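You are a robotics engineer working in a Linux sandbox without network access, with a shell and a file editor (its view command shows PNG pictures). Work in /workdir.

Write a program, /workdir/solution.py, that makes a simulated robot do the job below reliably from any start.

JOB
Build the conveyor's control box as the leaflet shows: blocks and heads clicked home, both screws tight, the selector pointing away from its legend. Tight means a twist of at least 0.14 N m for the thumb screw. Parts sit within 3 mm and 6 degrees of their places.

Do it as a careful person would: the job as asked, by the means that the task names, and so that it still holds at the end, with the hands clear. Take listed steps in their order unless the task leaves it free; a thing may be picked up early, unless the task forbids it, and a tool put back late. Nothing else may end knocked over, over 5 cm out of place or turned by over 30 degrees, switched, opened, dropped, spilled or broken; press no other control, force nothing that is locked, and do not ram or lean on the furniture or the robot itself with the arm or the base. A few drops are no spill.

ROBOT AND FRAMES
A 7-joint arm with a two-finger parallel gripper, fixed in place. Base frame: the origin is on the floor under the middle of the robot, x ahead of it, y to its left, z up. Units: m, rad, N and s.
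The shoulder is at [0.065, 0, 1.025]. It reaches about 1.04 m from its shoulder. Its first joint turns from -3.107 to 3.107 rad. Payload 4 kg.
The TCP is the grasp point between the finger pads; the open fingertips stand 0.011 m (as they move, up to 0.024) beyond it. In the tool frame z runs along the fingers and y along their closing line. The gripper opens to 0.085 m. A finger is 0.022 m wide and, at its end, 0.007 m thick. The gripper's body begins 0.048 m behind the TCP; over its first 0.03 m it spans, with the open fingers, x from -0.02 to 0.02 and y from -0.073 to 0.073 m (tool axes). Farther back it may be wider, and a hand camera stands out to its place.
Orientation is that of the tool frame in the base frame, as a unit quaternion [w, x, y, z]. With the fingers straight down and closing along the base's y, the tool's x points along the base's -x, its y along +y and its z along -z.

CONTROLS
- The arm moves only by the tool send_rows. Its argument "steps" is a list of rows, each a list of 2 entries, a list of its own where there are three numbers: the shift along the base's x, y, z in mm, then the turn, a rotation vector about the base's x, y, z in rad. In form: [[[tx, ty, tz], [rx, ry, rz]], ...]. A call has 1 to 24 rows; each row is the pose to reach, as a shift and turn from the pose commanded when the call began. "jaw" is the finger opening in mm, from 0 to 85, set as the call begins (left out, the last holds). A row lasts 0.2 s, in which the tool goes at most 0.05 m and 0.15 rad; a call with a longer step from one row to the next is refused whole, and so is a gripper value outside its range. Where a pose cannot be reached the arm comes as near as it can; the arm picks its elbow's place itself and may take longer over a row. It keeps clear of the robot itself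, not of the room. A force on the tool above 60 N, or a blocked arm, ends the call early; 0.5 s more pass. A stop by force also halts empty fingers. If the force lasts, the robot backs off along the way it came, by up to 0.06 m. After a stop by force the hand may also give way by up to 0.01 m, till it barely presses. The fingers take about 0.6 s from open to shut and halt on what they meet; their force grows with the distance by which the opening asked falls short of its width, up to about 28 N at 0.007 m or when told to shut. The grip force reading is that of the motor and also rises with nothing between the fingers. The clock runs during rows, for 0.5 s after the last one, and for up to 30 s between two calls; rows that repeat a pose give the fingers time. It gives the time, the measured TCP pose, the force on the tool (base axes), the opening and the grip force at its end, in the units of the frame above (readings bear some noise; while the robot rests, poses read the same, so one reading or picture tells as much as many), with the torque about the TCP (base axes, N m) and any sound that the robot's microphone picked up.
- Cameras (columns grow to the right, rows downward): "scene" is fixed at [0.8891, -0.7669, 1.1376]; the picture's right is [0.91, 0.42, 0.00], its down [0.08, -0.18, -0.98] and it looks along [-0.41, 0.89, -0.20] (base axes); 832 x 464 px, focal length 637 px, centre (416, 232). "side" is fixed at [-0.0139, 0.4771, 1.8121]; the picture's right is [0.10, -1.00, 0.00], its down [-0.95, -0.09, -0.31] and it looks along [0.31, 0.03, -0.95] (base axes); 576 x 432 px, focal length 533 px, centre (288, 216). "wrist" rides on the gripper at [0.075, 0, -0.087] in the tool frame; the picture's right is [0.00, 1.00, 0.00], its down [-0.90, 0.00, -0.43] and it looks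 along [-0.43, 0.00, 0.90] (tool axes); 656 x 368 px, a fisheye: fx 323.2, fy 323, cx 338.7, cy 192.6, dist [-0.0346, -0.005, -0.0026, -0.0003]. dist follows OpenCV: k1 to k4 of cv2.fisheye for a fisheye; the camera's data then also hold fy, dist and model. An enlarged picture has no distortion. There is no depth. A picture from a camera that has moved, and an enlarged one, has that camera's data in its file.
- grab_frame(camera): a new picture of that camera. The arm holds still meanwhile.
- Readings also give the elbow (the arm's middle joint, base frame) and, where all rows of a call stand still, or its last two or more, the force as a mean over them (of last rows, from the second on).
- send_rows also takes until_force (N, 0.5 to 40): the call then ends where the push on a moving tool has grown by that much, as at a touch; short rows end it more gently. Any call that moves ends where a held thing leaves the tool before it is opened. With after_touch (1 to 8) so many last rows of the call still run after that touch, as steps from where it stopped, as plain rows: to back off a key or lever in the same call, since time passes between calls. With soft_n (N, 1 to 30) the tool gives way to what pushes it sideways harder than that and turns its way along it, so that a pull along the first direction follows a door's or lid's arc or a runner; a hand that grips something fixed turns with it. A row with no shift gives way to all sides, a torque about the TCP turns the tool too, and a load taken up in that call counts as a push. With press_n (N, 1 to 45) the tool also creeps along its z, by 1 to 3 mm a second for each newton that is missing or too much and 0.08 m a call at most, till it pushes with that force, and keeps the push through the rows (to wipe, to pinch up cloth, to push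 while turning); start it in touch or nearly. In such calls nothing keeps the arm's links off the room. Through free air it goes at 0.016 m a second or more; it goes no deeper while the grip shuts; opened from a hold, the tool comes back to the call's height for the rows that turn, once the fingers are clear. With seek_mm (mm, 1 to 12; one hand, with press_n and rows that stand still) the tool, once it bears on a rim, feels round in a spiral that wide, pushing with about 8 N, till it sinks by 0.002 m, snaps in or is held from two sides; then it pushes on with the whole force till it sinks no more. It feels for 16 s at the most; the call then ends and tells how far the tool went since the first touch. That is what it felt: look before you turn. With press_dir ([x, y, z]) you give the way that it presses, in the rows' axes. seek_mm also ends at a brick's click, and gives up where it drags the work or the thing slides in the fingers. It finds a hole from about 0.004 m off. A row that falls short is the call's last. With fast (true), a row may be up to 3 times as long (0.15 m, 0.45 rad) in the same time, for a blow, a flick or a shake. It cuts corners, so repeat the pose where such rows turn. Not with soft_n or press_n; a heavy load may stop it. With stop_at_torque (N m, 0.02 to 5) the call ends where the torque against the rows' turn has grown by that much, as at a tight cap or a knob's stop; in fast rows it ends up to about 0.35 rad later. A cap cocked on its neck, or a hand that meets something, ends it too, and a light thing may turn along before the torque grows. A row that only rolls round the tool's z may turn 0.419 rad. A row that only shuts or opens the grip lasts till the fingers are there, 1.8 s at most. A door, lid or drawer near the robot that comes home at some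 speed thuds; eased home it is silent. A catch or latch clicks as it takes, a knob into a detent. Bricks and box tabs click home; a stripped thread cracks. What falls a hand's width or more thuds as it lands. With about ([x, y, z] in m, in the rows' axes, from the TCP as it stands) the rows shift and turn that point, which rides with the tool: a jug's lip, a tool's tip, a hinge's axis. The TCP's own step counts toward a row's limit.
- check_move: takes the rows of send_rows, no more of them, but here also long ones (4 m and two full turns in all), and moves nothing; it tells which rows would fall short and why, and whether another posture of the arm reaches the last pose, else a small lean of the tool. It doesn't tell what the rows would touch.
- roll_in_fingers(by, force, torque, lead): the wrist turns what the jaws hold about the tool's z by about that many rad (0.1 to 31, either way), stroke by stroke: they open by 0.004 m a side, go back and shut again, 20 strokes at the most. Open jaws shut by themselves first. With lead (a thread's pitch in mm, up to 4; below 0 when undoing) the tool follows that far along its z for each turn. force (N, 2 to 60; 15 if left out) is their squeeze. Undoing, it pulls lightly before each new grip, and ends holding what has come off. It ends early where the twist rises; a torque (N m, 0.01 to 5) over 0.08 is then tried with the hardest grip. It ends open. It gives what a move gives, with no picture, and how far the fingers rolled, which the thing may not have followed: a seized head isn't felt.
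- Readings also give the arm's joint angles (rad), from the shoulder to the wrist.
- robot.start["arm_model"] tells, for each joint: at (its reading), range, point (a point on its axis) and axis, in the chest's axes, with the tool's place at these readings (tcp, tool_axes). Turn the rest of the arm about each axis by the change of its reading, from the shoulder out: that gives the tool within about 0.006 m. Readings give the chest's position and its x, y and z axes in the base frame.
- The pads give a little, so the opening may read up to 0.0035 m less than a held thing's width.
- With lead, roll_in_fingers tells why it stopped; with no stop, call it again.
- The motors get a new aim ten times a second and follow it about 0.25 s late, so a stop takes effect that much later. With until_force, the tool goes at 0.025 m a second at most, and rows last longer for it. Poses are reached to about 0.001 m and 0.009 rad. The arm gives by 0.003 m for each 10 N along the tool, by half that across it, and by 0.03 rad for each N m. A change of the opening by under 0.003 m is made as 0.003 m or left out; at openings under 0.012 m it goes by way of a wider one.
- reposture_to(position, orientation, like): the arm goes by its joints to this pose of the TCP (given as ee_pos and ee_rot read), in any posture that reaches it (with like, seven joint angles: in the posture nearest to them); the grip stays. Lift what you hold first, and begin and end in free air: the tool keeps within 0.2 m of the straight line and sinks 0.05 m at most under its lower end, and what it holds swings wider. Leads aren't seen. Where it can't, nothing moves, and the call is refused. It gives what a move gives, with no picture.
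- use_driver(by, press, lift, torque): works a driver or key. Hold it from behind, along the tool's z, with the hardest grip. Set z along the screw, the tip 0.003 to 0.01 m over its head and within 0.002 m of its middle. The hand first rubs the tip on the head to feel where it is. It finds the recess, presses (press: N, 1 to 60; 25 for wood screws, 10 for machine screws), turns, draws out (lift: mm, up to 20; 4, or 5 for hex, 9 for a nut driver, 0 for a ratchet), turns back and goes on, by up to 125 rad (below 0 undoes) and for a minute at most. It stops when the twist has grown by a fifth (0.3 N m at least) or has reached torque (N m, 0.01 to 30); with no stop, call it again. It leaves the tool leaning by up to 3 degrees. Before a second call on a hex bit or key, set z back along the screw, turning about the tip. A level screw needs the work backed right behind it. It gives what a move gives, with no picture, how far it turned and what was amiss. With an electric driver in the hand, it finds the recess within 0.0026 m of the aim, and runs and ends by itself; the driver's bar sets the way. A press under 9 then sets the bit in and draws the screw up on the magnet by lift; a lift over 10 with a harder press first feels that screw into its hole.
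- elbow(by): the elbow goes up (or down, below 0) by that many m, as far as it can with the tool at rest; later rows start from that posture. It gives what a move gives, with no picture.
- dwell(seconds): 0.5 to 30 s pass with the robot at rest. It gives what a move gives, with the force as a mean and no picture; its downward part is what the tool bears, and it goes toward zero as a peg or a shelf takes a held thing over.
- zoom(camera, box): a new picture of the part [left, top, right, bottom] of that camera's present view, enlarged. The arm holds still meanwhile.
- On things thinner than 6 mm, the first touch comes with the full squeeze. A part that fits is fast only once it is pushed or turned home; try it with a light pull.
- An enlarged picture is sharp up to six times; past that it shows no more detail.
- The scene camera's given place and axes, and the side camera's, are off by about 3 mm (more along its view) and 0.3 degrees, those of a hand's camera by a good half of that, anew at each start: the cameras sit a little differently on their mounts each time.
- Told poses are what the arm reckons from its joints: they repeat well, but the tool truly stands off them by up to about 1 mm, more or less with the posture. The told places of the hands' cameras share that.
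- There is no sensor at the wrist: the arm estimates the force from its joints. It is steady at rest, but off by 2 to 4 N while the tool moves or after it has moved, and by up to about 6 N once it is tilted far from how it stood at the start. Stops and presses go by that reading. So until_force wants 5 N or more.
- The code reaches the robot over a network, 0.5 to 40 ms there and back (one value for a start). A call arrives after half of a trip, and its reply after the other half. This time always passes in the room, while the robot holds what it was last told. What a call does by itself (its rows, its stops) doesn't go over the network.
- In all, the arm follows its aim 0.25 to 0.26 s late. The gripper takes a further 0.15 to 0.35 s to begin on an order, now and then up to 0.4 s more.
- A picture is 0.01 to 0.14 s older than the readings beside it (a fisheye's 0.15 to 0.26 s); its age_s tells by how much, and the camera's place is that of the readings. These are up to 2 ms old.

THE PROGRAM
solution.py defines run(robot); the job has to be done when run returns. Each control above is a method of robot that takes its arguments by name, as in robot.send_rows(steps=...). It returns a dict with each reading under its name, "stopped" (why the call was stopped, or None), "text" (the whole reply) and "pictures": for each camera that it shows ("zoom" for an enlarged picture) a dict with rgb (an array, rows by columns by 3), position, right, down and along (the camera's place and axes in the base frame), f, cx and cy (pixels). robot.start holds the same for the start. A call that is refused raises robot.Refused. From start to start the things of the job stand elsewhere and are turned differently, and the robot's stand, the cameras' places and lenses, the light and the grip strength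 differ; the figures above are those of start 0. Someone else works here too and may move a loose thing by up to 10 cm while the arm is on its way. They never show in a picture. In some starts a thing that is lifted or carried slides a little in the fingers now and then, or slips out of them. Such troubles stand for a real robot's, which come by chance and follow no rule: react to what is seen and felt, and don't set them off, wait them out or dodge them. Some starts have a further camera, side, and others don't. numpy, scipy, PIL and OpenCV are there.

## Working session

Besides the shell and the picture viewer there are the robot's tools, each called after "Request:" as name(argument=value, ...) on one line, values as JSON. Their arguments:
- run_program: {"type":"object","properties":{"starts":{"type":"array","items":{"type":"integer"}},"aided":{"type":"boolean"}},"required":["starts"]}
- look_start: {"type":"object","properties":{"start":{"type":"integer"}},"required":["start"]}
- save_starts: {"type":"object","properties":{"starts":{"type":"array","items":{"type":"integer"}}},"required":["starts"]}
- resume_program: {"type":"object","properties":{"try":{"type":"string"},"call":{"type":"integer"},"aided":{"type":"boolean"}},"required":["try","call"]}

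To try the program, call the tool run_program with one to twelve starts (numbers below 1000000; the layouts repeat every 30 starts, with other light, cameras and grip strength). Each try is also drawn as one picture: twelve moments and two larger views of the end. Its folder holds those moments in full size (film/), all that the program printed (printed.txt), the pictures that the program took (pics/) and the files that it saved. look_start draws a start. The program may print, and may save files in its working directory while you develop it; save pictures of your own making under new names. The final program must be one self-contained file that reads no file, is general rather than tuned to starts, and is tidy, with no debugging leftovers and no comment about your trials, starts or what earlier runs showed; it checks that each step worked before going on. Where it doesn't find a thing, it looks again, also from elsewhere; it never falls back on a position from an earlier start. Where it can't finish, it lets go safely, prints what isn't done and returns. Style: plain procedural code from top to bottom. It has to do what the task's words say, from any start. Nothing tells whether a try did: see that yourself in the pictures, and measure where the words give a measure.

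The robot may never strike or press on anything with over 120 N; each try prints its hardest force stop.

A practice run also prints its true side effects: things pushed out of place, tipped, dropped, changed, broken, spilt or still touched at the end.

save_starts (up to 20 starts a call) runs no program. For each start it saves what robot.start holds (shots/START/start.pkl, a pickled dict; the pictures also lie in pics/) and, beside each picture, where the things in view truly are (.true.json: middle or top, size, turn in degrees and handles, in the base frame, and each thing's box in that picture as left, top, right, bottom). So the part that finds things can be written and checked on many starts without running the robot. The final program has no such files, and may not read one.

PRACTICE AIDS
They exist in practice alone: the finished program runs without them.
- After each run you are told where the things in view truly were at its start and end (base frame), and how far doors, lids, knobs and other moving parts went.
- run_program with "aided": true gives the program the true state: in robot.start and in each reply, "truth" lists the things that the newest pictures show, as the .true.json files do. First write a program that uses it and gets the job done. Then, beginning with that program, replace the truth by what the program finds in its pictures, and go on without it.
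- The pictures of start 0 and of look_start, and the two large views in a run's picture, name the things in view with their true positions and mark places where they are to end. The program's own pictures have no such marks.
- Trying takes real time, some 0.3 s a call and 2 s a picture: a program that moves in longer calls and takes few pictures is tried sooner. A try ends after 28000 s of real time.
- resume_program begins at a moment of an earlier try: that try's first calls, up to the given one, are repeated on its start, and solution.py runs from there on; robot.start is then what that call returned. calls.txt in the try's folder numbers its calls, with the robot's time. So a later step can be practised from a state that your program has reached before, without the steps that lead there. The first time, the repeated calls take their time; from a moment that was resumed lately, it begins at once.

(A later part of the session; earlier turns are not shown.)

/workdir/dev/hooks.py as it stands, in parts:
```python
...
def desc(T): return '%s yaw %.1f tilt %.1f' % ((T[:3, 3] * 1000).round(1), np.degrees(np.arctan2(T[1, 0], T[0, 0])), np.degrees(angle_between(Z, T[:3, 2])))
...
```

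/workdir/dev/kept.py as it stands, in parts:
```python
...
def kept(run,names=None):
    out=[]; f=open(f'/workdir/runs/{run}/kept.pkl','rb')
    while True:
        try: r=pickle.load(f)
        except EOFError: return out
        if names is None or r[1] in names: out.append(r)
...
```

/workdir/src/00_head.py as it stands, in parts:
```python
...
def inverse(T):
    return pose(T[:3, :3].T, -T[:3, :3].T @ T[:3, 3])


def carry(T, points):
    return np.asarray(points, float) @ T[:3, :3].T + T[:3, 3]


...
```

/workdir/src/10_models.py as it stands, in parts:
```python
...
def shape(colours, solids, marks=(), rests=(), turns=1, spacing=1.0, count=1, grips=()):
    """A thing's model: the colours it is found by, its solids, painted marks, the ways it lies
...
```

Request:
run_program(starts=[25,26,18,14,33,2,5,7,10,16,19,28])

```text
start 25: the program ran to its end; ended at 1715 s after 743 calls; force stops 0; side effects: none; picture: runs/019_start25/film.png
truly, at the start (base frame, m): control box base middle [0.504, 0.57, 0.771], turned -54.0 degrees; control box cover middle [0.769, 0.342, 0.769], turned 57.0 degrees; green legend plate middle [0.264, 0.641, 0.742], turned 121.0 degrees; white legend plate middle [0.209, 0.469, 0.742], turned -65.0 degrees; yellow legend plate middle [0.121, 0.495, 0.742], turned 176.0 degrees; green contact block middle [0.196, 0.608, 0.756], turned 49.0 degrees; lamp block middle [0.252, 0.363, 0.756], turned -15.0 degrees; green contact block middle [0.12, 0.586, 0.756], turned -154.0 degrees; green contact block middle [0.022, 0.736, 0.756], turned -24.0 degrees; red contact block middle [0.318, 0.547, 0.756], turned 43.0 degrees; red contact block middle [0.321, 0.441, 0.756], turned 155.0 degrees; terminal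 block middle [0.388, 0.736, 0.754], turned 29.0 degrees; thumb screw middle [0.613, 0.035, 0.754], turned -42.0 degrees; thumb screw middle [0.445, 0.204, 0.754], turned 54.0 degrees; green button head middle [0.46, 0.317, 0.754], turned 11.0 degrees; selector head middle [0.521, 0.36, 0.761], turned 58.0 degrees
truly, at the end (base frame, m): control box base middle [0.497, 0.529, 0.771], turned -39.0 degrees; control box cover middle [0.506, 0.522, 0.781], turned -38.0 degrees; green legend plate middle [0.456, 0.553, 0.808], turned -38.0 degrees; white legend plate middle [0.493, 0.524, 0.808], turned -38.0 degrees; yellow legend plate middle [0.531, 0.494, 0.808], turned -38.0 degrees; green contact block middle [0.451, 0.566, 0.769], turned 142.0 degrees; lamp block middle [0.468, 0.552, 0.769], turned 141.0 degrees; green contact block middle [0.488, 0.536, 0.769], turned 142.0 degrees; green contact block middle [0.506, 0.522, 0.769], turned 142.0 degrees; red contact block middle [0.526, 0.506, 0.769], turned -39.0 degrees; red contact block middle [0.543, 0.492, 0.769], turned 141.0 degrees; terminal block middle [0.56, 0.479, 0.766], turned -38.0 degrees; thumb screw middle [0.421, 0.589, 0.807], turned -64.0 degrees; thumb screw middle [0.573, 0.469, 0.807], turned -32.0 degrees; green button head middle [0.459, 0.558, 0.811], turned 31.0 degrees; selector head middle [0.497, 0.528, 0.818], turned -38.0 degrees
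Trying again: the base is not where it was
Trying again: the screw is not in the fingers
The box is built.

start 26: the program ran to its end; ended at 1239 s after 584 calls; force stops 0; side effects: none; picture: runs/019_start26/film.png
truly, at the start (base frame, m): control box base middle [0.421, 0.53, 0.771], turned 142.0 degrees; control box cover middle [0.777, 0.26, 0.769], turned -34.0 degrees; green legend plate middle [0.02, 0.653, 0.742], turned 157.0 degrees; white legend plate middle [0.042, 0.709, 0.742], turned -134.0 degrees; yellow legend plate middle [0.252, 0.651, 0.742], turned 66.0 degrees; green contact block middle [0.309, 0.316, 0.756], turned -103.0 degrees; lamp block middle [0.328, 0.461, 0.756], turned 87.0 degrees; green contact block middle [0.137, 0.694, 0.756], turned -76.0 degrees; green contact block middle [0.451, 0.326, 0.756], turned -122.0 degrees; red contact block middle [0.259, 0.527, 0.756], turned -33.0 degrees; red contact block middle [0.273, 0.355, 0.756], turned -174.0 degrees; terminal block middle [0.16, 0.57, 0.754], turned -16.0 degrees; thumb screw middle [0.679, 0.405, 0.754], turned -85.0 degrees; thumb screw middle [0.602, 0.346, 0.754], turned 19.0 degrees; green button head middle [0.394, 0.288, 0.754], turned -53.0 degrees; selector head middle [0.552, 0.136, 0.761], turned 124.0 degrees
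truly, at the end (base frame, m): control box base middle [0.422, 0.531, 0.771], turned 142.0 degrees; control box cover middle [0.413, 0.538, 0.781], turned 142.0 degrees; green legend plate middle [0.463, 0.507, 0.808], turned 141.0 degrees; white legend plate middle [0.425, 0.536, 0.808], turned 142.0 degrees; yellow legend plate middle [0.387, 0.566, 0.808], turned 144.0 degrees; green contact block middle [0.468, 0.495, 0.769], turned 142.0 degrees; lamp block middle [0.451, 0.509, 0.769], turned 142.0 degrees; green contact block middle [0.413, 0.538, 0.769], turned -38.0 degrees; green contact block middle [0.43, 0.525, 0.769], turned -38.0 degrees; red contact block middle [0.375, 0.568, 0.769], turned -38.0 degrees; red contact block middle [0.392, 0.554, 0.769], turned -38.0 degrees; terminal block middle [0.358, 0.58, 0.766], turned -38.0 degrees; thumb screw middle [0.345, 0.591, 0.807], turned -61.0 degrees; thumb screw middle [0.498, 0.472, 0.807], turned -25.0 degrees; green button head middle [0.46, 0.502, 0.811], turned -40.0 degrees; selector head middle [0.422, 0.532, 0.818], turned 141.0 degrees
Trying again: the green plate has been moved
The box is built.

start 18: the program ran to its end; ended at 1569 s after 733 calls; force stops 0; side effects: none; picture: runs/019_start18/film.png
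truly, at the start (base frame, m): control box base middle [0.329, 0.423, 0.771], turned -48.0 degrees; control box cover middle [0.679, 0.296, 0.769], turned 102.0 degrees; green legend plate middle [0.211, 0.601, 0.745], turned 33.0 degrees; white legend plate middle [0.076, 0.425, 0.742], turned -128.0 degrees; yellow legend plate middle [0.193, 0.662, 0.758], turned 1.0 degrees; green contact block middle [0.05, 0.612, 0.756], turned -48.0 degrees; lamp block middle [0.08, 0.504, 0.756], turned -75.0 degrees; green contact block middle [-0.053, 0.723, 0.756], turned -83.0 degrees; green contact block middle [0.173, 0.329, 0.756], turned 17.0 degrees; red contact block middle [0.017, 0.528, 0.756], turned -77.0 degrees; red contact block middle [0.272, 0.825, 0.756], turned 170.0 degrees; terminal block middle [0.234, 0.753, 0.754], turned -15.0 degrees; thumb screw middle [0.359, 0.221, 0.754], turned 160.0 degrees; thumb screw middle [0.336, 0.529, 0.754], turned -29.0 degrees; green button head middle [0.443, 0.1, 0.754], turned 114.0 degrees; selector head middle [0.502, 0.027, 0.761], turned 72.0 degrees
truly, at the end (base frame, m): control box base middle [0.334, 0.426, 0.771], turned -47.0 degrees; control box cover middle [0.342, 0.419, 0.781], turned -47.0 degrees; green legend plate middle [0.297, 0.458, 0.808], turned -46.0 degrees; white legend plate middle [0.33, 0.423, 0.808], turned -46.0 degrees; yellow legend plate middle [0.363, 0.388, 0.808], turned -47.0 degrees; green contact block middle [0.342, 0.418, 0.769], turned -46.0 degrees; lamp block middle [0.309, 0.453, 0.769], turned -46.0 degrees; green contact block middle [0.326, 0.434, 0.769], turned -47.0 degrees; green contact block middle [0.293, 0.469, 0.769], turned 133.0 degrees; red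 contact block middle [0.375, 0.383, 0.769], turned -46.0 degrees; red contact block middle [0.359, 0.399, 0.769], turned 134.0 degrees; terminal block middle [0.389, 0.368, 0.766], turned -46.0 degrees; thumb screw middle [0.401, 0.356, 0.807], turned 138.0 degrees; thumb screw middle [0.267, 0.497, 0.807], turned -36.0 degrees; green button head middle [0.301, 0.461, 0.811], turned 132.0 degrees; selector head middle [0.334, 0.427, 0.818], turned -48.0 degrees
Trying again: stopped in row 13: the held thing left the tool; the commanded pose is now the measured one
Trying again: the yellow plate is not in the fingers
The box is built.

start 14: the program ran to its end; ended at 1115 s after 445 calls; force stops 0; side effects: none; picture: runs/019_start14/film.png
truly, at the start (base frame, m): control box base middle [0.595, 0.118, 0.771], turned -94.0 degrees; control box cover middle [0.784, -0.319, 0.769], turned -99.0 degrees; green legend plate middle [0.813, 0.443, 0.742], turned 3.0 degrees; white legend plate middle [0.764, 0.431, 0.745], turned 86.0 degrees; yellow legend plate middle [0.726, 0.149, 0.742], turned -19.0 degrees; green contact block middle [0.478, 0.325, 0.756], turned -157.0 degrees; lamp block middle [0.604, 0.401, 0.756], turned 77.0 degrees; green contact block middle [0.489, 0.159, 0.756], turned -29.0 degrees; green contact block middle [0.462, 0.393, 0.756], turned -172.0 degrees; red contact block middle [0.567, 0.478, 0.756], turned -7.0 degrees; red contact block middle [0.449, 0.262, 0.756], turned -164.0 degrees; terminal block middle [0.457, 0.098, 0.754], turned -69.0 degrees; thumb screw middle [0.742, -0.104, 0.754], turned -76.0 degrees; thumb screw middle [0.787, 0.01, 0.754], turned -141.0 degrees; green button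 head middle [0.432, -0.121, 0.754], turned 93.0 degrees; selector head middle [0.686, -0.089, 0.761], turned -162.0 degrees
truly, at the end (base frame, m): control box base middle [0.596, 0.118, 0.771], turned -94.0 degrees; control box cover middle [0.844, -0.334, 0.769], turned -101.0 degrees; green legend plate middle [0.813, 0.443, 0.742], turned 3.0 degrees; white legend plate middle [0.764, 0.431, 0.745], turned 86.0 degrees; yellow legend plate middle [0.726, 0.149, 0.742], turned -19.0 degrees; green contact block middle [0.596, 0.129, 0.769], turned -94.0 degrees; lamp block middle [0.598, 0.155, 0.769], turned 86.0 degrees; green contact block middle [0.595, 0.107, 0.769], turned 86.0 degrees; green contact block middle [0.6, 0.177, 0.769], turned -94.0 degrees; red contact block middle [0.591, 0.06, 0.769], turned 86.0 degrees; red contact block middle [0.593, 0.081, 0.769], turned -94.0 degrees; terminal block middle [0.59, 0.039, 0.766], turned 86.0 degrees; thumb screw middle [0.742, -0.104, 0.754], turned -76.0 degrees; thumb screw middle [0.787, 0.01, 0.754], turned -141.0 degrees; green button head middle [0.432, -0.121, 0.754], turned 93.0 degrees; selector head middle [0.686, -0.089, 0.761], turned -162.0 degrees
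Trying again: the cover is not in the fingers
Trying again: the cover is not in the fingers
Trying again: the cover has been moved
Trying again: the base is not where it was
Trying again: the base is not where it was
Trying again: the base is not where it was
Trying again: the base is not where it was
Trying again: the base is not where it was
Not done: cover, screw, screw, green plate, white plate, yellow plate, button head, selector head, mushroom head

start 33: the program ran to its end; ended at 1232 s after 577 calls; force stops 0; side effects: none; picture: runs/019_start33/film.png
truly, at the start (base frame, m): control box base middle [0.32, 0.471, 0.771], turned -125.0 degrees; control box cover middle [0.761, 0.333, 0.769], turned -174.0 degrees; green legend plate middle [0.239, 0.688, 0.754], turned 48.0 degrees; white legend plate middle [0.431, 0.625, 0.742], turned 32.0 degrees; yellow legend plate middle [0.137, 0.817, 0.742], turned 26.0 degrees; green contact block middle [0.255, 0.55, 0.756], turned -86.0 degrees; lamp block middle [0.036, 0.542, 0.756], turned -161.0 degrees; green contact block middle [0.067, 0.584, 0.756], turned -33.0 degrees; green contact block middle [0.298, 0.28, 0.756], turned -106.0 degrees; red contact block middle [0.128, 0.417, 0.756], turned -124.0 degrees; red contact block middle [0.194, 0.628, 0.756], turned -88.0 degrees; terminal block middle [0.137, 0.542, 0.754], turned 152.0 degrees; thumb screw middle [0.725, 0.162, 0.754], turned 96.0 degrees; thumb screw middle [0.494, 0.441, 0.754], turned 12.0 degrees; green button head middle [0.403, 0.248, 0.754], turned 100.0 degrees; selector head middle [0.66, 0.195, 0.761], turned -161.0 degrees
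truly, at the end (base frame, m): control box base middle [0.321, 0.472, 0.771], turned -125.0 degrees; control box cover middle [0.315, 0.462, 0.781], turned -125.0 degrees; green legend plate middle [0.345, 0.514, 0.808], turned -126.0 degrees; white legend plate middle [0.317, 0.475, 0.808], turned -125.0 degrees; yellow legend plate middle [0.289, 0.435, 0.808], turned -125.0 degrees; green contact block middle [0.327, 0.481, 0.769], turned -126.0 degrees; lamp block middle [0.342, 0.502, 0.769], turned -125.0 degrees; green contact block middle [0.355, 0.52, 0.769], turned -125.0 degrees; green contact block middle [0.315, 0.463, 0.769], turned -125.0 degrees; red contact block middle [0.3, 0.441, 0.769], turned -125.0 degrees; red contact block middle [0.287, 0.423, 0.769], turned -125.0 degrees; terminal block middle [0.275, 0.406, 0.766], turned 55.0 degrees; thumb screw middle [0.377, 0.551, 0.807], turned 127.0 degrees; thumb screw middle [0.265, 0.392, 0.807], turned 13.0 degrees; green button head middle [0.349, 0.511, 0.811], turned -156.0 degrees; selector head middle [0.322, 0.471, 0.818], turned -125.0 degrees
The box is built.

start 2: the program ran to its end; ended at 1536 s after 694 calls; force stops 0; side effects: none; picture: runs/019_start2/film.png
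truly, at the start (base frame, m): control box base middle [0.459, 0.05, 0.771], turned -91.0 degrees; control box cover middle [0.61, -0.174, 0.769], turned -96.0 degrees; green legend plate middle [0.423, 0.513, 0.742], turned 164.0 degrees; white legend plate middle [0.57, -0.005, 0.742], turned -88.0 degrees; yellow legend plate middle [0.345, 0.474, 0.742], turned 18.0 degrees; green contact block middle [0.371, 0.139, 0.756], turned -131.0 degrees; lamp block middle [0.55, 0.108, 0.756], turned -45.0 degrees; green contact block middle [0.427, 0.276, 0.756], turned 165.0 degrees; green contact block middle [0.306, 0.153, 0.756], turned -154.0 degrees; red contact block middle [0.379, 0.382, 0.756], turned 57.0 degrees; red contact block middle [0.311, 0.346, 0.756], turned -17.0 degrees; terminal block middle [0.374, 0.198, 0.754], turned -151.0 degrees; thumb screw middle [0.367, -0.028, 0.754], turned -63.0 degrees; thumb screw middle [0.373, 0.02, 0.754], turned -115.0 degrees; green button head middle [0.511, -0.331, 0.754], turned -105.0 degrees; selector head middle [0.339, -0.196, 0.761], turned -120.0 degrees
truly, at the end (base frame, m): control box base middle [0.46, 0.048, 0.771], turned -91.0 degrees; control box cover middle [0.46, 0.037, 0.781], turned -91.0 degrees; green legend plate middle [0.455, 0.096, 0.808], turned -90.0 degrees; white legend plate middle [0.454, 0.048, 0.808], turned -91.0 degrees; yellow legend plate middle [0.454, 0.0, 0.808], turned -91.0 degrees; green contact block middle [0.46, 0.059, 0.769], turned -90.0 degrees; lamp block middle [0.46, 0.085, 0.769], turned 90.0 degrees; green contact block middle [0.461, 0.107, 0.769], turned -90.0 degrees; green contact block middle [0.46, 0.037, 0.769], turned -90.0 degrees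; red contact block middle [0.459, -0.011, 0.769], turned -91.0 degrees; red contact block middle [0.46, 0.011, 0.769], turned 90.0 degrees; terminal block middle [0.459, -0.032, 0.766], turned 89.0 degrees; thumb screw middle [0.459, -0.049, 0.807], turned -82.0 degrees; thumb screw middle [0.461, 0.145, 0.807], turned -115.0 degrees; green button head middle [0.461, 0.096, 0.811], turned -63.0 degrees; selector head middle [0.46, 0.048, 0.818], turned -91.0 degrees
The box is built.

start 5: the program ran to its end; ended at 1660 s after 768 calls; force stops 0; side effects: none; picture: runs/019_start5/film.png
truly, at the start (base frame, m): control box base middle [0.387, 0.494, 0.771], turned 141.0 degrees; control box cover middle [0.649, 0.324, 0.769], turned 136.0 degrees; green legend plate middle [0.171, 0.648, 0.751], turned -102.0 degrees; white legend plate middle [0.065, 0.526, 0.742], turned -122.0 degrees; yellow legend plate middle [0.198, 0.451, 0.742], turned -20.0 degrees; green contact block middle [0.269, 0.377, 0.756], turned 94.0 degrees; lamp block middle [0.259, 0.821, 0.756], turned -19.0 degrees; green contact block middle [0.024, 0.592, 0.756], turned 41.0 degrees; green contact block middle [0.339, 0.682, 0.756], turned 54.0 degrees; red contact block middle [0.323, 0.418, 0.756], turned -79.0 degrees; red contact block middle [0.082, 0.637, 0.756], turned -141.0 degrees; terminal block middle [-0.035, 0.624, 0.754], turned -159.0 degrees; thumb screw middle [0.742, 0.137, 0.754], turned -145.0 degrees; thumb screw middle [0.545, 0.46, 0.754], turned -39.0 degrees; green button head middle [0.393, 0.261, 0.754], turned -85.0 degrees; selector head middle [0.696, 0.084, 0.761], turned 127.0 degrees
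truly, at the end (base frame, m): control box base middle [0.385, 0.493, 0.771], turned 142.0 degrees; control box cover middle [0.376, 0.499, 0.781], turned 142.0 degrees; green legend plate middle [0.426, 0.467, 0.808], turned 142.0 degrees; white legend plate middle [0.388, 0.497, 0.808], turned 142.0 degrees; yellow legend plate middle [0.35, 0.527, 0.808], turned 141.0 degrees; green contact block middle [0.377, 0.499, 0.769], turned 142.0 degrees; lamp block middle [0.414, 0.47, 0.769], turned -38.0 degrees; green contact block middle [0.432, 0.456, 0.769], turned -39.0 degrees; green contact block middle [0.394, 0.486, 0.769], turned 142.0 degrees; red contact block middle [0.356, 0.516, 0.769], turned -38.0 degrees; red contact block middle [0.339, 0.529, 0.769], turned -39.0 degrees; terminal block middle [0.322, 0.542, 0.766], turned -38.0 degrees; thumb screw middle [0.461, 0.432, 0.807], turned -133.0 degrees; thumb screw middle [0.309, 0.553, 0.807], turned -48.0 degrees; green button head middle [0.422, 0.463, 0.811], turned -58.0 degrees; selector head middle [0.385, 0.493, 0.818], turned 141.0 degrees
Trying again: the base has been moved
Trying again: the base has been moved
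Trying again: the base has been moved
Trying again: the base has been moved
Trying again: the base has been moved
Trying again: the button head has been moved
The box is built.

start 7: the program ran to its end; ended at 1430 s after 691 calls; force stops 0; side effects: none; picture: runs/019_start7/film.png
truly, at the start (base frame, m): control box base middle [0.439, 0.467, 0.771], turned 39.0 degrees; control box cover middle [0.713, 0.297, 0.769], turned -43.0 degrees; green legend plate middle [0.22, 0.834, 0.742], turned -47.0 degrees; white legend plate middle [0.494, 0.37, 0.742], turned -87.0 degrees; yellow legend plate middle [0.201, 0.414, 0.742], turned 68.0 degrees; green contact block middle [0.166, 0.679, 0.756], turned 39.0 degrees; lamp block middle [0.129, 0.515, 0.756], turned -88.0 degrees; green contact block middle [0.222, 0.61, 0.756], turned -161.0 degrees; green contact block middle [0.328, 0.314, 0.756], turned -159.0 degrees; red contact block middle [0.136, 0.63, 0.756], turned 23.0 degrees; red contact block middle [0.127, 0.777, 0.756], turned 102.0 degrees; terminal block middle [0.393, 0.57, 0.754], turned -153.0 degrees; thumb screw middle [0.737, 0.424, 0.754], turned -5.0 degrees; thumb screw middle [0.557, 0.198, 0.754], turned 55.0 degrees; green button head middle [0.643, 0.02, 0.754], turned -72.0 degrees; selector head middle [0.499, 0.156, 0.761], turned 57.0 degrees
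truly, at the end (base frame, m): control box base middle [0.439, 0.466, 0.771], turned 39.0 degrees; control box cover middle [0.447, 0.474, 0.781], turned 39.0 degrees; green legend plate middle [0.405, 0.433, 0.808], turned 38.0 degrees; white legend plate middle [0.442, 0.463, 0.808], turned 38.0 degrees; yellow legend plate middle [0.48, 0.493, 0.808], turned 38.0 degrees; green contact block middle [0.43, 0.46, 0.769], turned 38.0 degrees; lamp block middle [0.41, 0.443, 0.769], turned -142.0 degrees; green contact block middle [0.447, 0.473, 0.769], turned -141.0 degrees; green contact block middle [0.393, 0.43, 0.769], turned -141.0 degrees; red contact block middle [0.485, 0.503, 0.769], turned 38.0 degrees; red contact block middle [0.468, 0.49, 0.769], turned 38.0 degrees; terminal block middle [0.501, 0.516, 0.766], turned -141.0 degrees; thumb screw middle [0.514, 0.527, 0.807], turned -37.0 degrees; thumb screw middle [0.363, 0.406, 0.807], turned 49.0 degrees; green button head middle [0.401, 0.437, 0.811], turned 61.0 degrees; selector head middle [0.439, 0.467, 0.819], turned 40.0 degrees
Trying again: the red block has been moved
Trying again: the base has been moved
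The box is built.

start 10: the program ran to its end; ended at 1548 s after 694 calls; force stops 0; side effects: none; picture: runs/019_start10/film.png
truly, at the start (base frame, m): control box base middle [0.39, 0.477, 0.771], turned 45.0 degrees; control box cover middle [0.436, 0.337, 0.769], turned 38.0 degrees; green legend plate middle [0.168, 0.823, 0.745], turned -175.0 degrees; white legend plate middle [0.285, 0.641, 0.75], turned -137.0 degrees; yellow legend plate middle [0.059, 0.735, 0.742], turned -26.0 degrees; green contact block middle [0.014, 0.588, 0.756], turned 89.0 degrees; lamp block middle [0.246, 0.787, 0.756], turned -118.0 degrees; green contact block middle [0.204, 0.469, 0.756], turned -31.0 degrees; green contact block middle [0.148, 0.471, 0.756], turned 105.0 degrees; red contact block middle [0.165, 0.396, 0.756], turned -5.0 degrees; red contact block middle [0.222, 0.557, 0.756], turned 122.0 degrees; terminal block middle [0.132, 0.548, 0.754], turned 40.0 degrees; thumb screw middle [0.457, 0.215, 0.754], turned 30.0 degrees; thumb screw middle [0.294, 0.325, 0.754], turned 3.0 degrees; green button head middle [0.468, 0.091, 0.754], turned -146.0 degrees; selector head middle [0.563, 0.501, 0.761], turned 99.0 degrees
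truly, at the end (base frame, m): control box base middle [0.39, 0.478, 0.771], turned 45.0 degrees; control box cover middle [0.397, 0.486, 0.781], turned 45.0 degrees; green legend plate middle [0.36, 0.441, 0.808], turned 45.0 degrees; white legend plate middle [0.394, 0.474, 0.808], turned 45.0 degrees; yellow legend plate middle [0.427, 0.509, 0.808], turned 45.0 degrees; green contact block middle [0.348, 0.436, 0.769], turned 45.0 degrees; lamp block middle [0.364, 0.452, 0.769], turned -135.0 degrees; green contact block middle [0.398, 0.486, 0.769], turned -135.0 degrees; green contact block middle [0.382, 0.47, 0.769], turned 45.0 degrees; red contact block middle [0.432, 0.52, 0.769], turned 45.0 degrees; red contact block middle [0.416, 0.504, 0.769], turned 45.0 degrees; terminal block middle [0.446, 0.534, 0.766], turned 45.0 degrees; thumb screw middle [0.458, 0.546, 0.807], turned 23.0 degrees; thumb screw middle [0.321, 0.41, 0.807], turned -3.0 degrees; green button head middle [0.356, 0.444, 0.811], turned -25.0 degrees; selector head middle [0.39, 0.478, 0.818], turned 44.0 degrees
Trying again: the white plate is not in the fingers
Trying again: the white plate is not in the fingers
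Trying again: the white plate is not in the fingers
The box is built.

start 16: the program ran to its end; ended at 3156 s after 1223 calls; force stops 0; side effects: none; picture: runs/019_start16/film.png
truly, at the start (base frame, m): control box base middle [0.312, 0.517, 0.771], turned 131.0 degrees; control box cover middle [0.653, 0.395, 0.769], turned -36.0 degrees; green legend plate middle [0.154, 0.521, 0.742], turned -8.0 degrees; white legend plate middle [0.346, 0.639, 0.742], turned 162.0 degrees; yellow legend plate middle [0.062, 0.635, 0.742], turned 33.0 degrees; green contact block middle [0.415, 0.686, 0.756], turned -137.0 degrees; lamp block middle [0.399, 0.576, 0.756], turned -123.0 degrees; green contact block middle [0.488, 0.392, 0.756], turned 37.0 degrees; green contact block middle [0.46, 0.639, 0.756], turned -10.0 degrees; red contact block middle [0.143, 0.64, 0.756], turned 60.0 degrees; red contact block middle [0.311, 0.826, 0.756], turned -159.0 degrees; terminal block middle [0.026, 0.766, 0.754], turned -10.0 degrees; thumb screw middle [0.296, 0.328, 0.754], turned -101.0 degrees; thumb screw middle [0.66, 0.254, 0.754], turned -67.0 degrees; green button head middle [0.439, 0.317, 0.754], turned -82.0 degrees; selector head middle [0.505, 0.128, 0.761], turned 21.0 degrees
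truly, at the end (base frame, m): control box base middle [0.311, 0.516, 0.771], turned 131.0 degrees; control box cover middle [0.303, 0.525, 0.781], turned 131.0 degrees; green legend plate middle [0.346, 0.484, 0.808], turned 131.0 degrees; white legend plate middle [0.315, 0.52, 0.808], turned 131.0 degrees; yellow legend plate middle [0.062, 0.635, 0.742], turned 33.0 degrees; green contact block middle [0.35, 0.472, 0.769], turned -49.0 degrees; lamp block middle [0.335, 0.489, 0.769], turned -49.0 degrees; green contact block middle [0.304, 0.525, 0.769], turned 131.0 degrees; green contact block middle [0.318, 0.508, 0.769], turned 131.0 degrees; red contact block middle [0.272, 0.561, 0.769], turned 131.0 degrees; red contact block middle [0.287, 0.544, 0.769], turned -49.0 degrees; terminal block middle [0.258, 0.577, 0.766], turned 131.0 degrees; thumb screw middle [0.247, 0.589, 0.807], turned -97.0 degrees; thumb screw middle [0.375, 0.444, 0.807], turned -49.0 degrees; green button head middle [0.439, 0.317, 0.754], turned -82.0 degrees; selector head middle [0.505, 0.128, 0.761], turned 21.0 degrees
Trying again: stopped in row 5: the held thing left the tool; the commanded pose is now the measured one
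Trying again: stopped in row 6: the held thing left the tool; the commanded pose is now the measured one
Trying again: no white plate is to be seen
Trying again: no white plate is to be seen
Trying again: no white plate is to be seen
Trying again: no white plate is to be seen
Trying again: no white plate is to be seen
Trying again: no white plate is to be seen
Trying again: no white plate is to be seen
Not done: white plate, yellow plate, button head, selector head, mushroom head

start 19: the program ran to its end; ended at 1696 s after 758 calls; force stops 1, the hardest at 60 N; side effects: none; picture: runs/019_start19/film.png
truly, at the start (base frame, m): control box base middle [0.443, 0.354, 0.771], turned -45.0 degrees; control box cover middle [0.591, 0.369, 0.769], turned -44.0 degrees; green legend plate middle [0.095, 0.459, 0.742], turned 54.0 degrees; white legend plate middle [0.218, 0.663, 0.753], turned 152.0 degrees; yellow legend plate middle [0.465, 0.551, 0.742], turned -175.0 degrees; green contact block middle [0.019, 0.58, 0.756], turned 70.0 degrees; lamp block middle [0.247, 0.336, 0.756], turned -62.0 degrees; green contact block middle [0.333, 0.305, 0.756], turned -122.0 degrees; green contact block middle [0.299, 0.509, 0.756], turned -158.0 degrees; red contact block middle [0.279, 0.773, 0.756], turned -106.0 degrees; red contact block middle [0.136, 0.679, 0.756], turned 114.0 degrees; terminal block middle [0.425, 0.677, 0.754], turned 86.0 degrees; thumb screw middle [0.591, 0.267, 0.754], turned -44.0 degrees; thumb screw middle [0.468, 0.147, 0.754], turned 7.0 degrees; green button head middle [0.342, 0.214, 0.754], turned -124.0 degrees; selector head middle [0.687, -0.007, 0.761], turned 153.0 degrees
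truly, at the end (base frame, m): control box base middle [0.444, 0.355, 0.771], turned -45.0 degrees; control box cover middle [0.451, 0.347, 0.781], turned -46.0 degrees; green legend plate middle [0.406, 0.385, 0.808], turned -46.0 degrees; white legend plate middle [0.44, 0.351, 0.808], turned -46.0 degrees; yellow legend plate middle [0.473, 0.317, 0.808], turned -46.0 degrees; green contact block middle [0.451, 0.347, 0.769], turned -45.0 degrees; lamp block middle [0.418, 0.381, 0.769], turned -46.0 degrees; green contact block middle [0.436, 0.362, 0.769], turned 135.0 degrees; red contact block middle [0.47, 0.328, 0.769], turned 135.0 degrees; red contact block middle [0.485, 0.313, 0.769], turned 135.0 degrees; terminal block middle [0.5, 0.298, 0.766], turned -46.0 degrees; thumb screw middle [0.375, 0.424, 0.807], turned -36.0 degrees; thumb screw middle [0.512, 0.286, 0.807], turned 10.0 degrees; green button head middle [0.41, 0.389, 0.811], turned -130.0 degrees; selector head middle [0.444, 0.355, 0.818], turned -46.0 degrees; red mushroom head middle [0.478, 0.321, 0.821], turned -37.0 degrees
Trying again: stopped in row 19: the held thing left the tool; the commanded pose is now the measured one
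Trying again: the white plate is not in the fingers
Trying again: the white plate is not in the fingers
The box is built.

start 28: the program ran to its end; ended at 1316 s after 582 calls; force stops 0; side effects: none; picture: runs/019_start28/film.png
truly, at the start (base frame, m): control box base middle [0.398, 0.414, 0.771], turned -134.0 degrees; control box cover middle [0.735, 0.201, 0.769], turned -11.0 degrees; green legend plate middle [0.402, 0.552, 0.742], turned -52.0 degrees; white legend plate middle [0.284, 0.465, 0.742], turned -127.0 degrees; yellow legend plate middle [0.027, 0.619, 0.751], turned 43.0 degrees; green contact block middle [0.216, 0.328, 0.756], turned -81.0 degrees; lamp block middle [0.008, 0.505, 0.756], turned -80.0 degrees; green contact block middle [0.174, 0.357, 0.756], turned 131.0 degrees; green contact block middle [0.129, 0.42, 0.756], turned -109.0 degrees; red contact block middle [0.084, 0.388, 0.756], turned 177.0 degrees; red contact block middle [0.045, 0.454, 0.756], turned 108.0 degrees; terminal block middle [0.231, 0.422, 0.754], turned -116.0 degrees; thumb screw middle [0.548, 0.242, 0.754], turned 7.0 degrees; thumb screw middle [0.452, 0.335, 0.754], turned -167.0 degrees; green button head middle [0.543, -0.018, 0.754], turned -157.0 degrees; selector head middle [0.552, 0.399, 0.761], turned 49.0 degrees
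truly, at the end (base frame, m): control box base middle [0.397, 0.413, 0.771], turned -134.0 degrees; control box cover middle [0.389, 0.405, 0.781], turned -134.0 degrees; green legend plate middle [0.426, 0.451, 0.808], turned -134.0 degrees; white legend plate middle [0.393, 0.417, 0.808], turned -134.0 degrees; yellow legend plate middle [0.359, 0.382, 0.808], turned -134.0 degrees; green contact block middle [0.389, 0.405, 0.769], turned -134.0 degrees; lamp block middle [0.422, 0.44, 0.769], turned -134.0 degrees; green contact block middle [0.404, 0.421, 0.769], turned 46.0 degrees; green contact block middle [0.438, 0.455, 0.769], turned -134.0 degrees; red contact block middle [0.371, 0.386, 0.769], turned 46.0 degrees; red contact block middle [0.356, 0.371, 0.769], turned 46.0 degrees; terminal block middle [0.341, 0.356, 0.766], turned -134.0 degrees; thumb screw middle [0.329, 0.343, 0.807], turned 14.0 degrees; thumb screw middle [0.464, 0.483, 0.807], turned 173.0 degrees; green button head middle [0.43, 0.447, 0.811], turned -8.0 degrees; selector head middle [0.397, 0.413, 0.818], turned -135.0 degrees
Trying again: stopped in row 13: the held thing left the tool; the commanded pose is now the measured one
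The box is built.
```

```bash
cd /workdir; ls runs/019_start19; head -30 runs/019_start19/log.txt | cut -c1-260; grep -n -B6 -A6 "60 N\|above" runs/019_start19/log.txt | cut -c1-220
```

```text
calls.txt
checkpoints.pkl
film
film.png
kept.pkl
log.txt
pics
printed.txt
solution.py
trace.txt
24 survey [('leaflet', '[643.  443.4 744.8] yaw -46.3 tilt 60.0', 68277), ('base', '[442.  353.2 739. ] yaw -45.1 tilt 0.0', 22214), ('cover', '[582.1 376.7 738.6] yaw -43.8 tilt 0.0', 13138), ('drilled rack', '[641.3 118.7 739.8] yaw -44.9 tilt 0.0', 11790), 
27 elbow [ 0.91  0.94  1.09  1.06 -0.95  1.83 -1.29] [ 0.57  0.78  0.22  1.04 -0.4   1.57 -1.61] [0.32 0.  ] 2.4
34 elbow [ 1.61  0.65  0.61  2.08  0.55  0.3  -1.61] [ 1.36  0.59  0.24  2.07  1.    0.46 -2.02] [0.22 2.  ] 1.8
37 elbow [-0.55  0.55 -1.38  2.18  0.84  0.43  0.09] [-0.18  0.25 -0.75  2.19 -0.37  0.33  1.27] [0.77 1.99] 3.3
42 elbow [ 0.31  0.74 -0.64  1.56  0.5   0.93  1.77] [ 0.46  0.68 -0.36  1.57  0.27  0.88  1.96] [0.47 0.  ] 1.3
45 facing base [28056, 24322]
45 calibrated [443.4 354.2 740.1] yaw -44.9 tilt 0.0 0.74 [ 0.61  0.22 -0.74] [ 0.25  1.13 -1.93]
45 ==== step 0 green block real 584 s cpu 89 s clock 106.7
49 identify green block [333.6 305.8 740.8] yaw 58.2 tilt 0.0 0.79
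49 seated? [  15.6 -111.8  -11.8] yaw 103.1 tilt 0.0
49 plan 0.19 width 36/50 lean 0.0 roll 0.17 False
51 before grip [ 0.31 -0.15 -0.  ] 0.78
58 gripped 36.0 33.6 [-1.3, 0.4, 0.2] [-0.49 -0.16 -0.39]
61 in hand [-0.11  0.   -1.24] -0.4 0.5 0.5 moved 1.3
61 base [0.09 0.3 ] -0.08 0.78
63 touch [ 0.57 -0.01  4.08] [-0.7, 0.1, 0.8]
64 pressed {} [ 0.07 -0.01  3.58] [-5.9, -6.0, 23.3] 0
65    > ['heard: snap'] stopped in row 8: it sank and bears again, or is held from two sides; the commanded pose i
65 pressed {'seek_mm': 2} [-1.33  0.09 -0.02] [-0.5, 0.3, 2.6] 1
68 ==== step 1 lamp block real 640 s cpu 93 s clock 167.1
72 identify lamp block [247.3 336.7 740.6] yaw 118.0 tilt 0.0 0.8
72 seated? [ -89.3 -151.4  -12. ] yaw 163.1 tilt 0.0
72 plan 0.22 width 36/50 lean 0.0 roll 1.0 False
74 before grip [-0.13  0.08 -0.  ] 0.78
77 gripped 36.0 33.8 [-0.9, -0.5, 1.5] [-0.01 -0.03  0.14]
80 in hand [ 0.38  0.   -0.32] 1.3 0.58 0.58 moved 0.6
80 base [-0.01 -0.06] 0.08 0.82
83 touch [-0.73  0.16  1.26] [-1.2, 1.1, 2.0]
84 pressed {} [-0.63 -0.14 -0.14] [-6.3, -4.1, 22.7] 1
88 ==== step 2 green block real 681 s cpu 97 s clock 199.8
35-97 gripped 36.0 33.9 [-2.2, 0.1, 0.9] [-0.19 -0.32 -0.44]
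36-100 in hand [-0.4  -0.   -1.28] -1.4 0.63 0.63 moved 1.5
37-100 base [-0.38 -0.14] -0.0 0.73
38-105 touch [ 0.25 -0.47  2.64] [-1.0, -0.4, 1.4]
39-106 pressed {} [ 0.15 -0.87 -0.16] [-6.4, -5.8, 23.3] 1
40-110 ==== step 3 green block real 720 s cpu 100 s clock 236.7
41:113    > [] stopped in row 8: the force on the tool passed its limit at 60 N (the readings are from af
42:113 find: stopped in row 8: the force on the tool passed its limit at 60 N (the readings are from after the stop); the commanded pose is now the measured one
43-136 survey [('leaflet', '[643.5 444.6 745.4] yaw -46.3 tilt 60.0', 75866), ('cover', '[582.8 377.6 739.4] yaw -43.7 tilt 0.0', 14622), ('base', '[442.8 354.1 739.4] yaw -45.0 tilt 0.0', 21574), ('drilled rack', '[641.
44-140 identify base [443.3 354.2 739.8] yaw -45.0 tilt 0.0 0.81
45-144 identify green block [ 19.8 580.  740.6] yaw -109.6 tilt 0.0 0.87
46-144 seated? [-470.3 -139.5  -11.9] yaw -64.6 tilt 0.0
47-144 plan 0.2 width 36/50 lean 0.0 roll -0.41 False
48-146 before grip [-0.11 -0.12 -0.  ] 0.84
```

View /workdir/runs/019_start19/film.png

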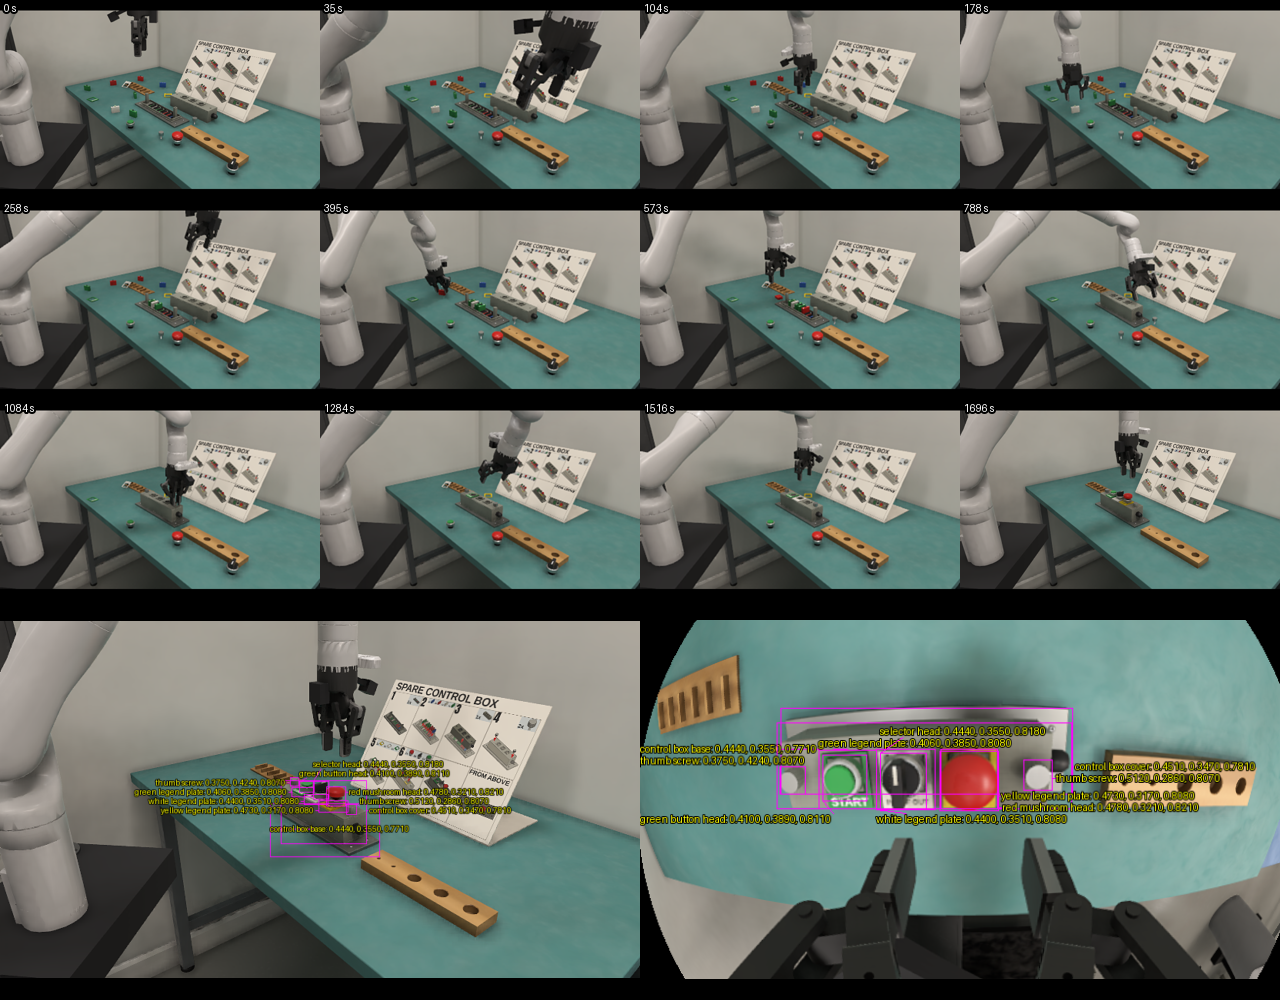

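```bash
cd /workdir; sed -n 108,118p runs/019_start19/trace.txt | cut -c1-250; grep -n "==== step 7" -A14 runs/019_start19/log.txt | cut -c1-200; ls runs/019_start19/pics | wc -l; ls runs/019_start19/pics | sed -n 1,10p; cat dev/kept.py
```

```text
108 send_rows 2 {} [0.4354, 0.3616, 0.7873] [-3.9, -3.5, 12.5] 0.036 [1.073, 0.843, 0.529, 1.576, -0.52, 0.871, -1.133] [] None
109 send_rows 2 {'jaw': 44.0} [0.4353, 0.3615, 0.7873] [-1.2, 0.9, 2.6] 0.0449 [1.073, 0.841, 0.527, 1.58, -0.52, 0.869, -1.131] [] None
110 send_rows 6 {} [0.4353, 0.3623, 0.8283] [-1.6, 0.8, 1.2] 0.0449 [1.091, 0.777, 0.557, 1.55, -0.476, 0.955, -1.166] [] None
111 send_rows 19 {'jaw': 85.0} [0.0014, 0.5705, 0.861] [-0.9, 0.4, 1.5] 0.0848 [1.817, 0.766, 0.298, 1.354, -0.281, 1.018, -1.23] [] None
112 zoom 0 {'camera': 'wrist', 'box': [271, 64, 409, 201]} None None None None [] None
113 send_rows 11 {'jaw': 85.0} [-0.0392, 0.5679, 0.8412] [-1.5, 0.8, 1.7] 0.0848 [2.239, 0.937, 0.565, 1.257, -0.021, 1.093, -1.62] [] stopped in row 8: the force on the tool passed its limit at 60 N (the readings are from after the stop); the comman
114 send_rows 24 {'jaw': 85.0} [0.5814, 0.0665, 1.0422] [-0.8, 0.5, 0.9] 0.0848 [-0.054, 0.693, -0.22, 0.913, -0.023, 1.716, 2.058] [] None
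115 send_rows 5 {'jaw': 85.0} [0.6234, 0.0335, 1.0553] [0.1, -0.6, 1.0] 0.0848 [-0.108, 0.843, -0.253, 0.592, -0.007, 1.897, 2.279] [] None
116 grab_frame 0 {'camera': 'wrist'} None None None None [] None
117 send_rows 9 {'jaw': 85.0} [0.6121, 0.138, 1.0763] [-0.3, 1.2, 1.2] 0.0848 [0.056, 0.831, -0.272, 0.552, -0.035, 1.913, 2.094] [] None
118 grab_frame 0 {'camera': 'wrist'} None None None None [] None
119:337 ==== step 7 cover real 1464 s cpu 259 s clock 718.1
120-341 identify cover [583.1 377.7 740.1] yaw -43.7 tilt 0.0 0.78
121-341 facing cover [17757, 17413]
122-341 seated? [ 82.4 115.  -12. ] yaw 1.2 tilt 0.0
123-341 plan 0.16 width 60/74 lean 0.0 roll -1.39 False
124-343 before grip [ 0.08 -0.11 -0.  ] 0.77
125-346 gripped 60.0 33.2 [-0.1, -0.6, 2.1] [-0.47  0.01  0.26]
126-349 base [-0.32 -0.53] -0.06 0.66
127-351 in hand [-0.1  -0.    3.71] -0.4 0.51 0.4 moved 4.6
128-353 in hand [-0.06 -0.   -0.12] -0.1 0.56 0.56 moved 0.3
129-359 touch [-0.14  0.22 -0.  ] [-1.1, 0.3, -1.5]
130-366 identify cover [443.3 354.8 752. ] yaw -45.2 tilt 0.0 0.72
131-366 facing cover [21058, 20955]
132-366 seated? [-0.2  0.7 -0.2] yaw -0.2 tilt 0.0
133-370 identify base [443.3 354.6 739.7] yaw -45.2 tilt 0.0 0.72
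352
000_scene.json
000_scene.png
000_side.json
000_side.png
000_wrist.json
000_wrist.png
005_wrist.json
005_wrist.png
007_wrist.json
007_wrist.png
exec(open('/workdir/dev/rect.py').read())
import pickle,time
def note(*a): print(*a)
def keep(*a): pass
BARE=SHAPES['base']
def fat(x):
    if isinstance(x,dict): return {k:(cv2.imdecode(v,1) if k=='rgb' else fat(v)) for k,v in x.items()}
    if isinstance(x,list): return [fat(v) for v in x]
    return x
def kept(run,names=None):
    out=[]; f=open(f'/workdir/runs/{run}/kept.pkl','rb')
    while True:
        try: r=pickle.load(f)
        except EOFError: return out
        if names is None or r[1] in names: out.append(r)
_shapes={}
def use(r):
    state.update({k:v for k,v in r[3].items() if v is not None}); m=r[3].get('mounted') or []
    if len(m) not in _shapes:
        SHAPES['base']=BARE
        for kind,shift in m: add_to_base(kind,shift)
        _shapes[len(m)]=SHAPES['base']
    SHAPES['base']=_shapes[len(m)]
    return fat(r[2])
def at(run,n,name=None): return use([r for r in kept(run) if r[0]==n and name in (None,r[1])][0])
def draw(view,items,screens=(),s=1):
    im=cv2.resize(view['rgb'][:,:,::-1],None,fx=s,fy=s).copy()
    for (kind,T),col in zip(items,[(0,255,255),(255,0,255),(255,255,0)]*9):
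        P,_=visible_edges(kind,T,view,screens)
        for u,v in (project(view,P)+.5)*s-.5: cv2.circle(im,(int(u*8),int(v*8)),7,col,-1,cv2.LINE_AA,3)
    return im
```

```bash
cd /workdir; grep -n "^113\b\|^ *113" runs/019_start19/calls.txt | cut -c1-900; cat runs/019_start19/pics/000_side.json | cut -c1-500; python3 - <<'E'
import cv2,numpy as np
a=cv2.imread('runs/019_start19/pics/000_side.png'); b=cv2.imread('runs/019_start19/pics/000_scene.png'); c=cv2.imread('runs/019_start19/pics/000_wrist.png')
H=464
im=np.hstack([cv2.resize(x,(int(x.shape[1]*H/x.shape[0]),H)) for x in (a,b)])
cv2.imwrite('/tmp/a.png',im)
E
```

```text
113:113 244.8 s send_rows
{"position": [0.3606, 0.0971, 1.8309], "right": [0.9952, -0.0975, 0.0], "down": [-0.093, -0.9496, -0.2993], "along": [0.0292, 0.2978, -0.9542], "f": 408.7, "cx": 288.0, "cy": 216.0, "age_s": 0.091}
```

View /tmp/a.png

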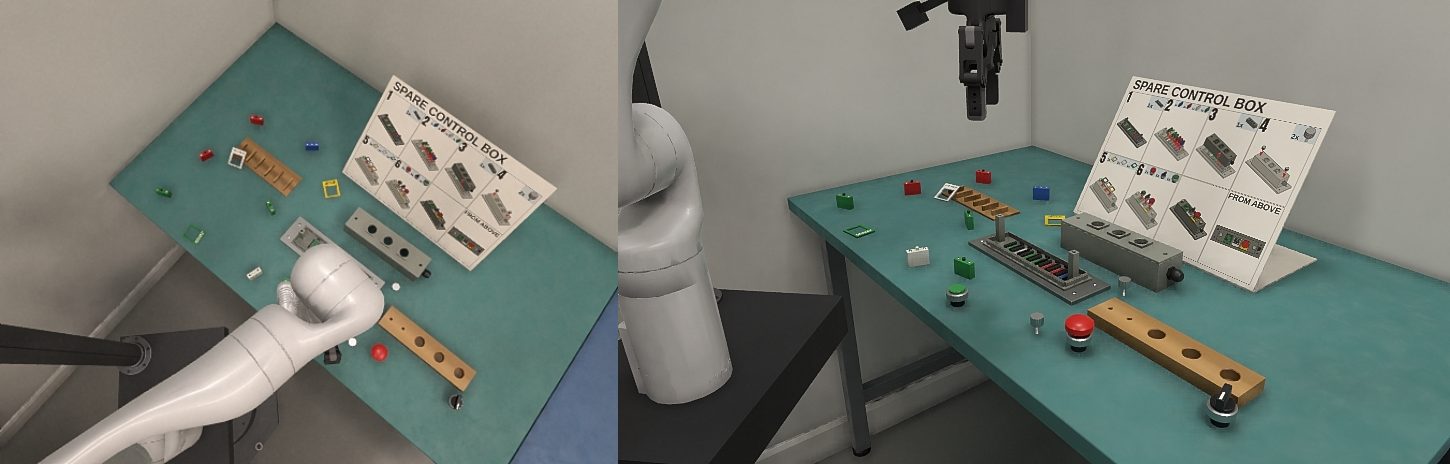

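```bash
cd /workdir; export OPENBLAS_NUM_THREADS=1; cat > /tmp/t.py <<'E'
exec(open('dev/kept.py').read())
import json
r=kept('019_start19',['inspect'])[0]; table,half=r[3]['table']; print(desc(table),half)
c=json.load(open('runs/019_start19/pics/000_side.json'))
def ray(u,v,z):
    u,v=u*432/464,v*432/464
    d=np.array(c['along'])+np.array(c['right'])*(u-c['cx'])/c['f']+np.array(c['down'])*(v-c['cy'])/c['f']; p=np.array(c['position'])
    P=p+d*(z-p[2])/d[2]; return P.round(3), carry(inverse(table),P).round(3)
for u,v,z in ((168,262,0.0),(45,378,0.0),(160,256,0.08),(40,370,0.08),(110,184,.74),(276,22,.74),(137,355,0.74),(137,355,0.6)): print(u,v,ray(u,v,z))
st=pickle.load(open('shots/19/start.pkl','rb')); m=st['arm_model']; print(m)
E
python3 /tmp/t.py; sed -n '/^def find_table/,/^def [a-z_]*(.*$/p' src/35_find.py | head -60
```

```text
[535. 450. 740.] yaw 45.00 tilt 0.0 [0.35  0.598]
168 262 (array([-0.198,  0.594,  0.   ]), array([-0.417,  0.62 , -0.74 ]))
45 378 (array([-0.684,  0.168,  0.   ]), array([-1.061,  0.662, -0.74 ]))
160 256 (array([-0.207,  0.601,  0.08 ]), array([-0.418,  0.631, -0.66 ]))
40 370 (array([-0.659,  0.196,  0.08 ]), array([-1.024,  0.665, -0.66 ]))
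110 184 (array([-0.128,  0.625,  0.74 ]), array([-0.345,  0.592,  0.   ]))
276 22 (array([0.358, 1.119, 0.74 ]), array([0.348, 0.598, 0.   ]))
137 355 (array([-0.047,  0.171,  0.74 ]), array([-0.609,  0.214,  0.   ]))
137 355 (array([-0.099,  0.18 ,  0.6  ]), array([-0.639,  0.257, -0.14 ]))
{'at': [-0.03299, 0.23736, -0.63635, 1.62385, 0.14451, 1.32802, 2.51729], 'range': [[-3.05433, 3.05433], [-2.19911, 2.19911], [-3.05433, 3.05433], [0.03491, 2.53073], [-3.05433, 3.05433], [-2.04204, 2.04204], [-3.05433, 3.05433]], 'point': [[0.06, 0.0, -0.1284], [0.0598, -0.0054, 0.0], [0.1091, -0.0134, 0.2045], [0.155, -0.0098, 0.4099], [0.3156, 0.1138, 0.3606], [0.3989, 0.1741, 0.3352], [0.3988, 0.1743, 0.1677]], 'axis': [[0.0, 0.0, 1.0], [0.0329, 0.9995, 0.0], [-0.235, 0.0077, -0.972], [-0.5508, 0.8228, 0.1397], [-0.7873, -0.5678, 0.2404], [-0.585, 0.811, -0.0001], [0.0, 0.0001, 1.0]], 'slides': [False, False, False, False, False, False, False], 'tcp': [0.3988, 0.1742, 0.0257], 'tool_axes': [[-1.0, -0.0005, 0.0], [-0.0005, 1.0, -0.0001], [0.0, -0.0001, -1.0]]}
```

```bash
cd /workdir; python3 - <<'E'
import cv2,numpy as np
ims=[cv2.resize(cv2.imread(f'shots/{s}/pics/000_scene.png'),(312,174)) for s in range(30)]
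for s,i in enumerate(ims): cv2.putText(i,str(s),(5,20),0,0.7,(0,0,255),2)
cv2.imwrite('/tmp/a.png',np.vstack([np.hstack(ims[r*5:r*5+5]) for r in range(6)]))
E
```

```text
(no output)
```

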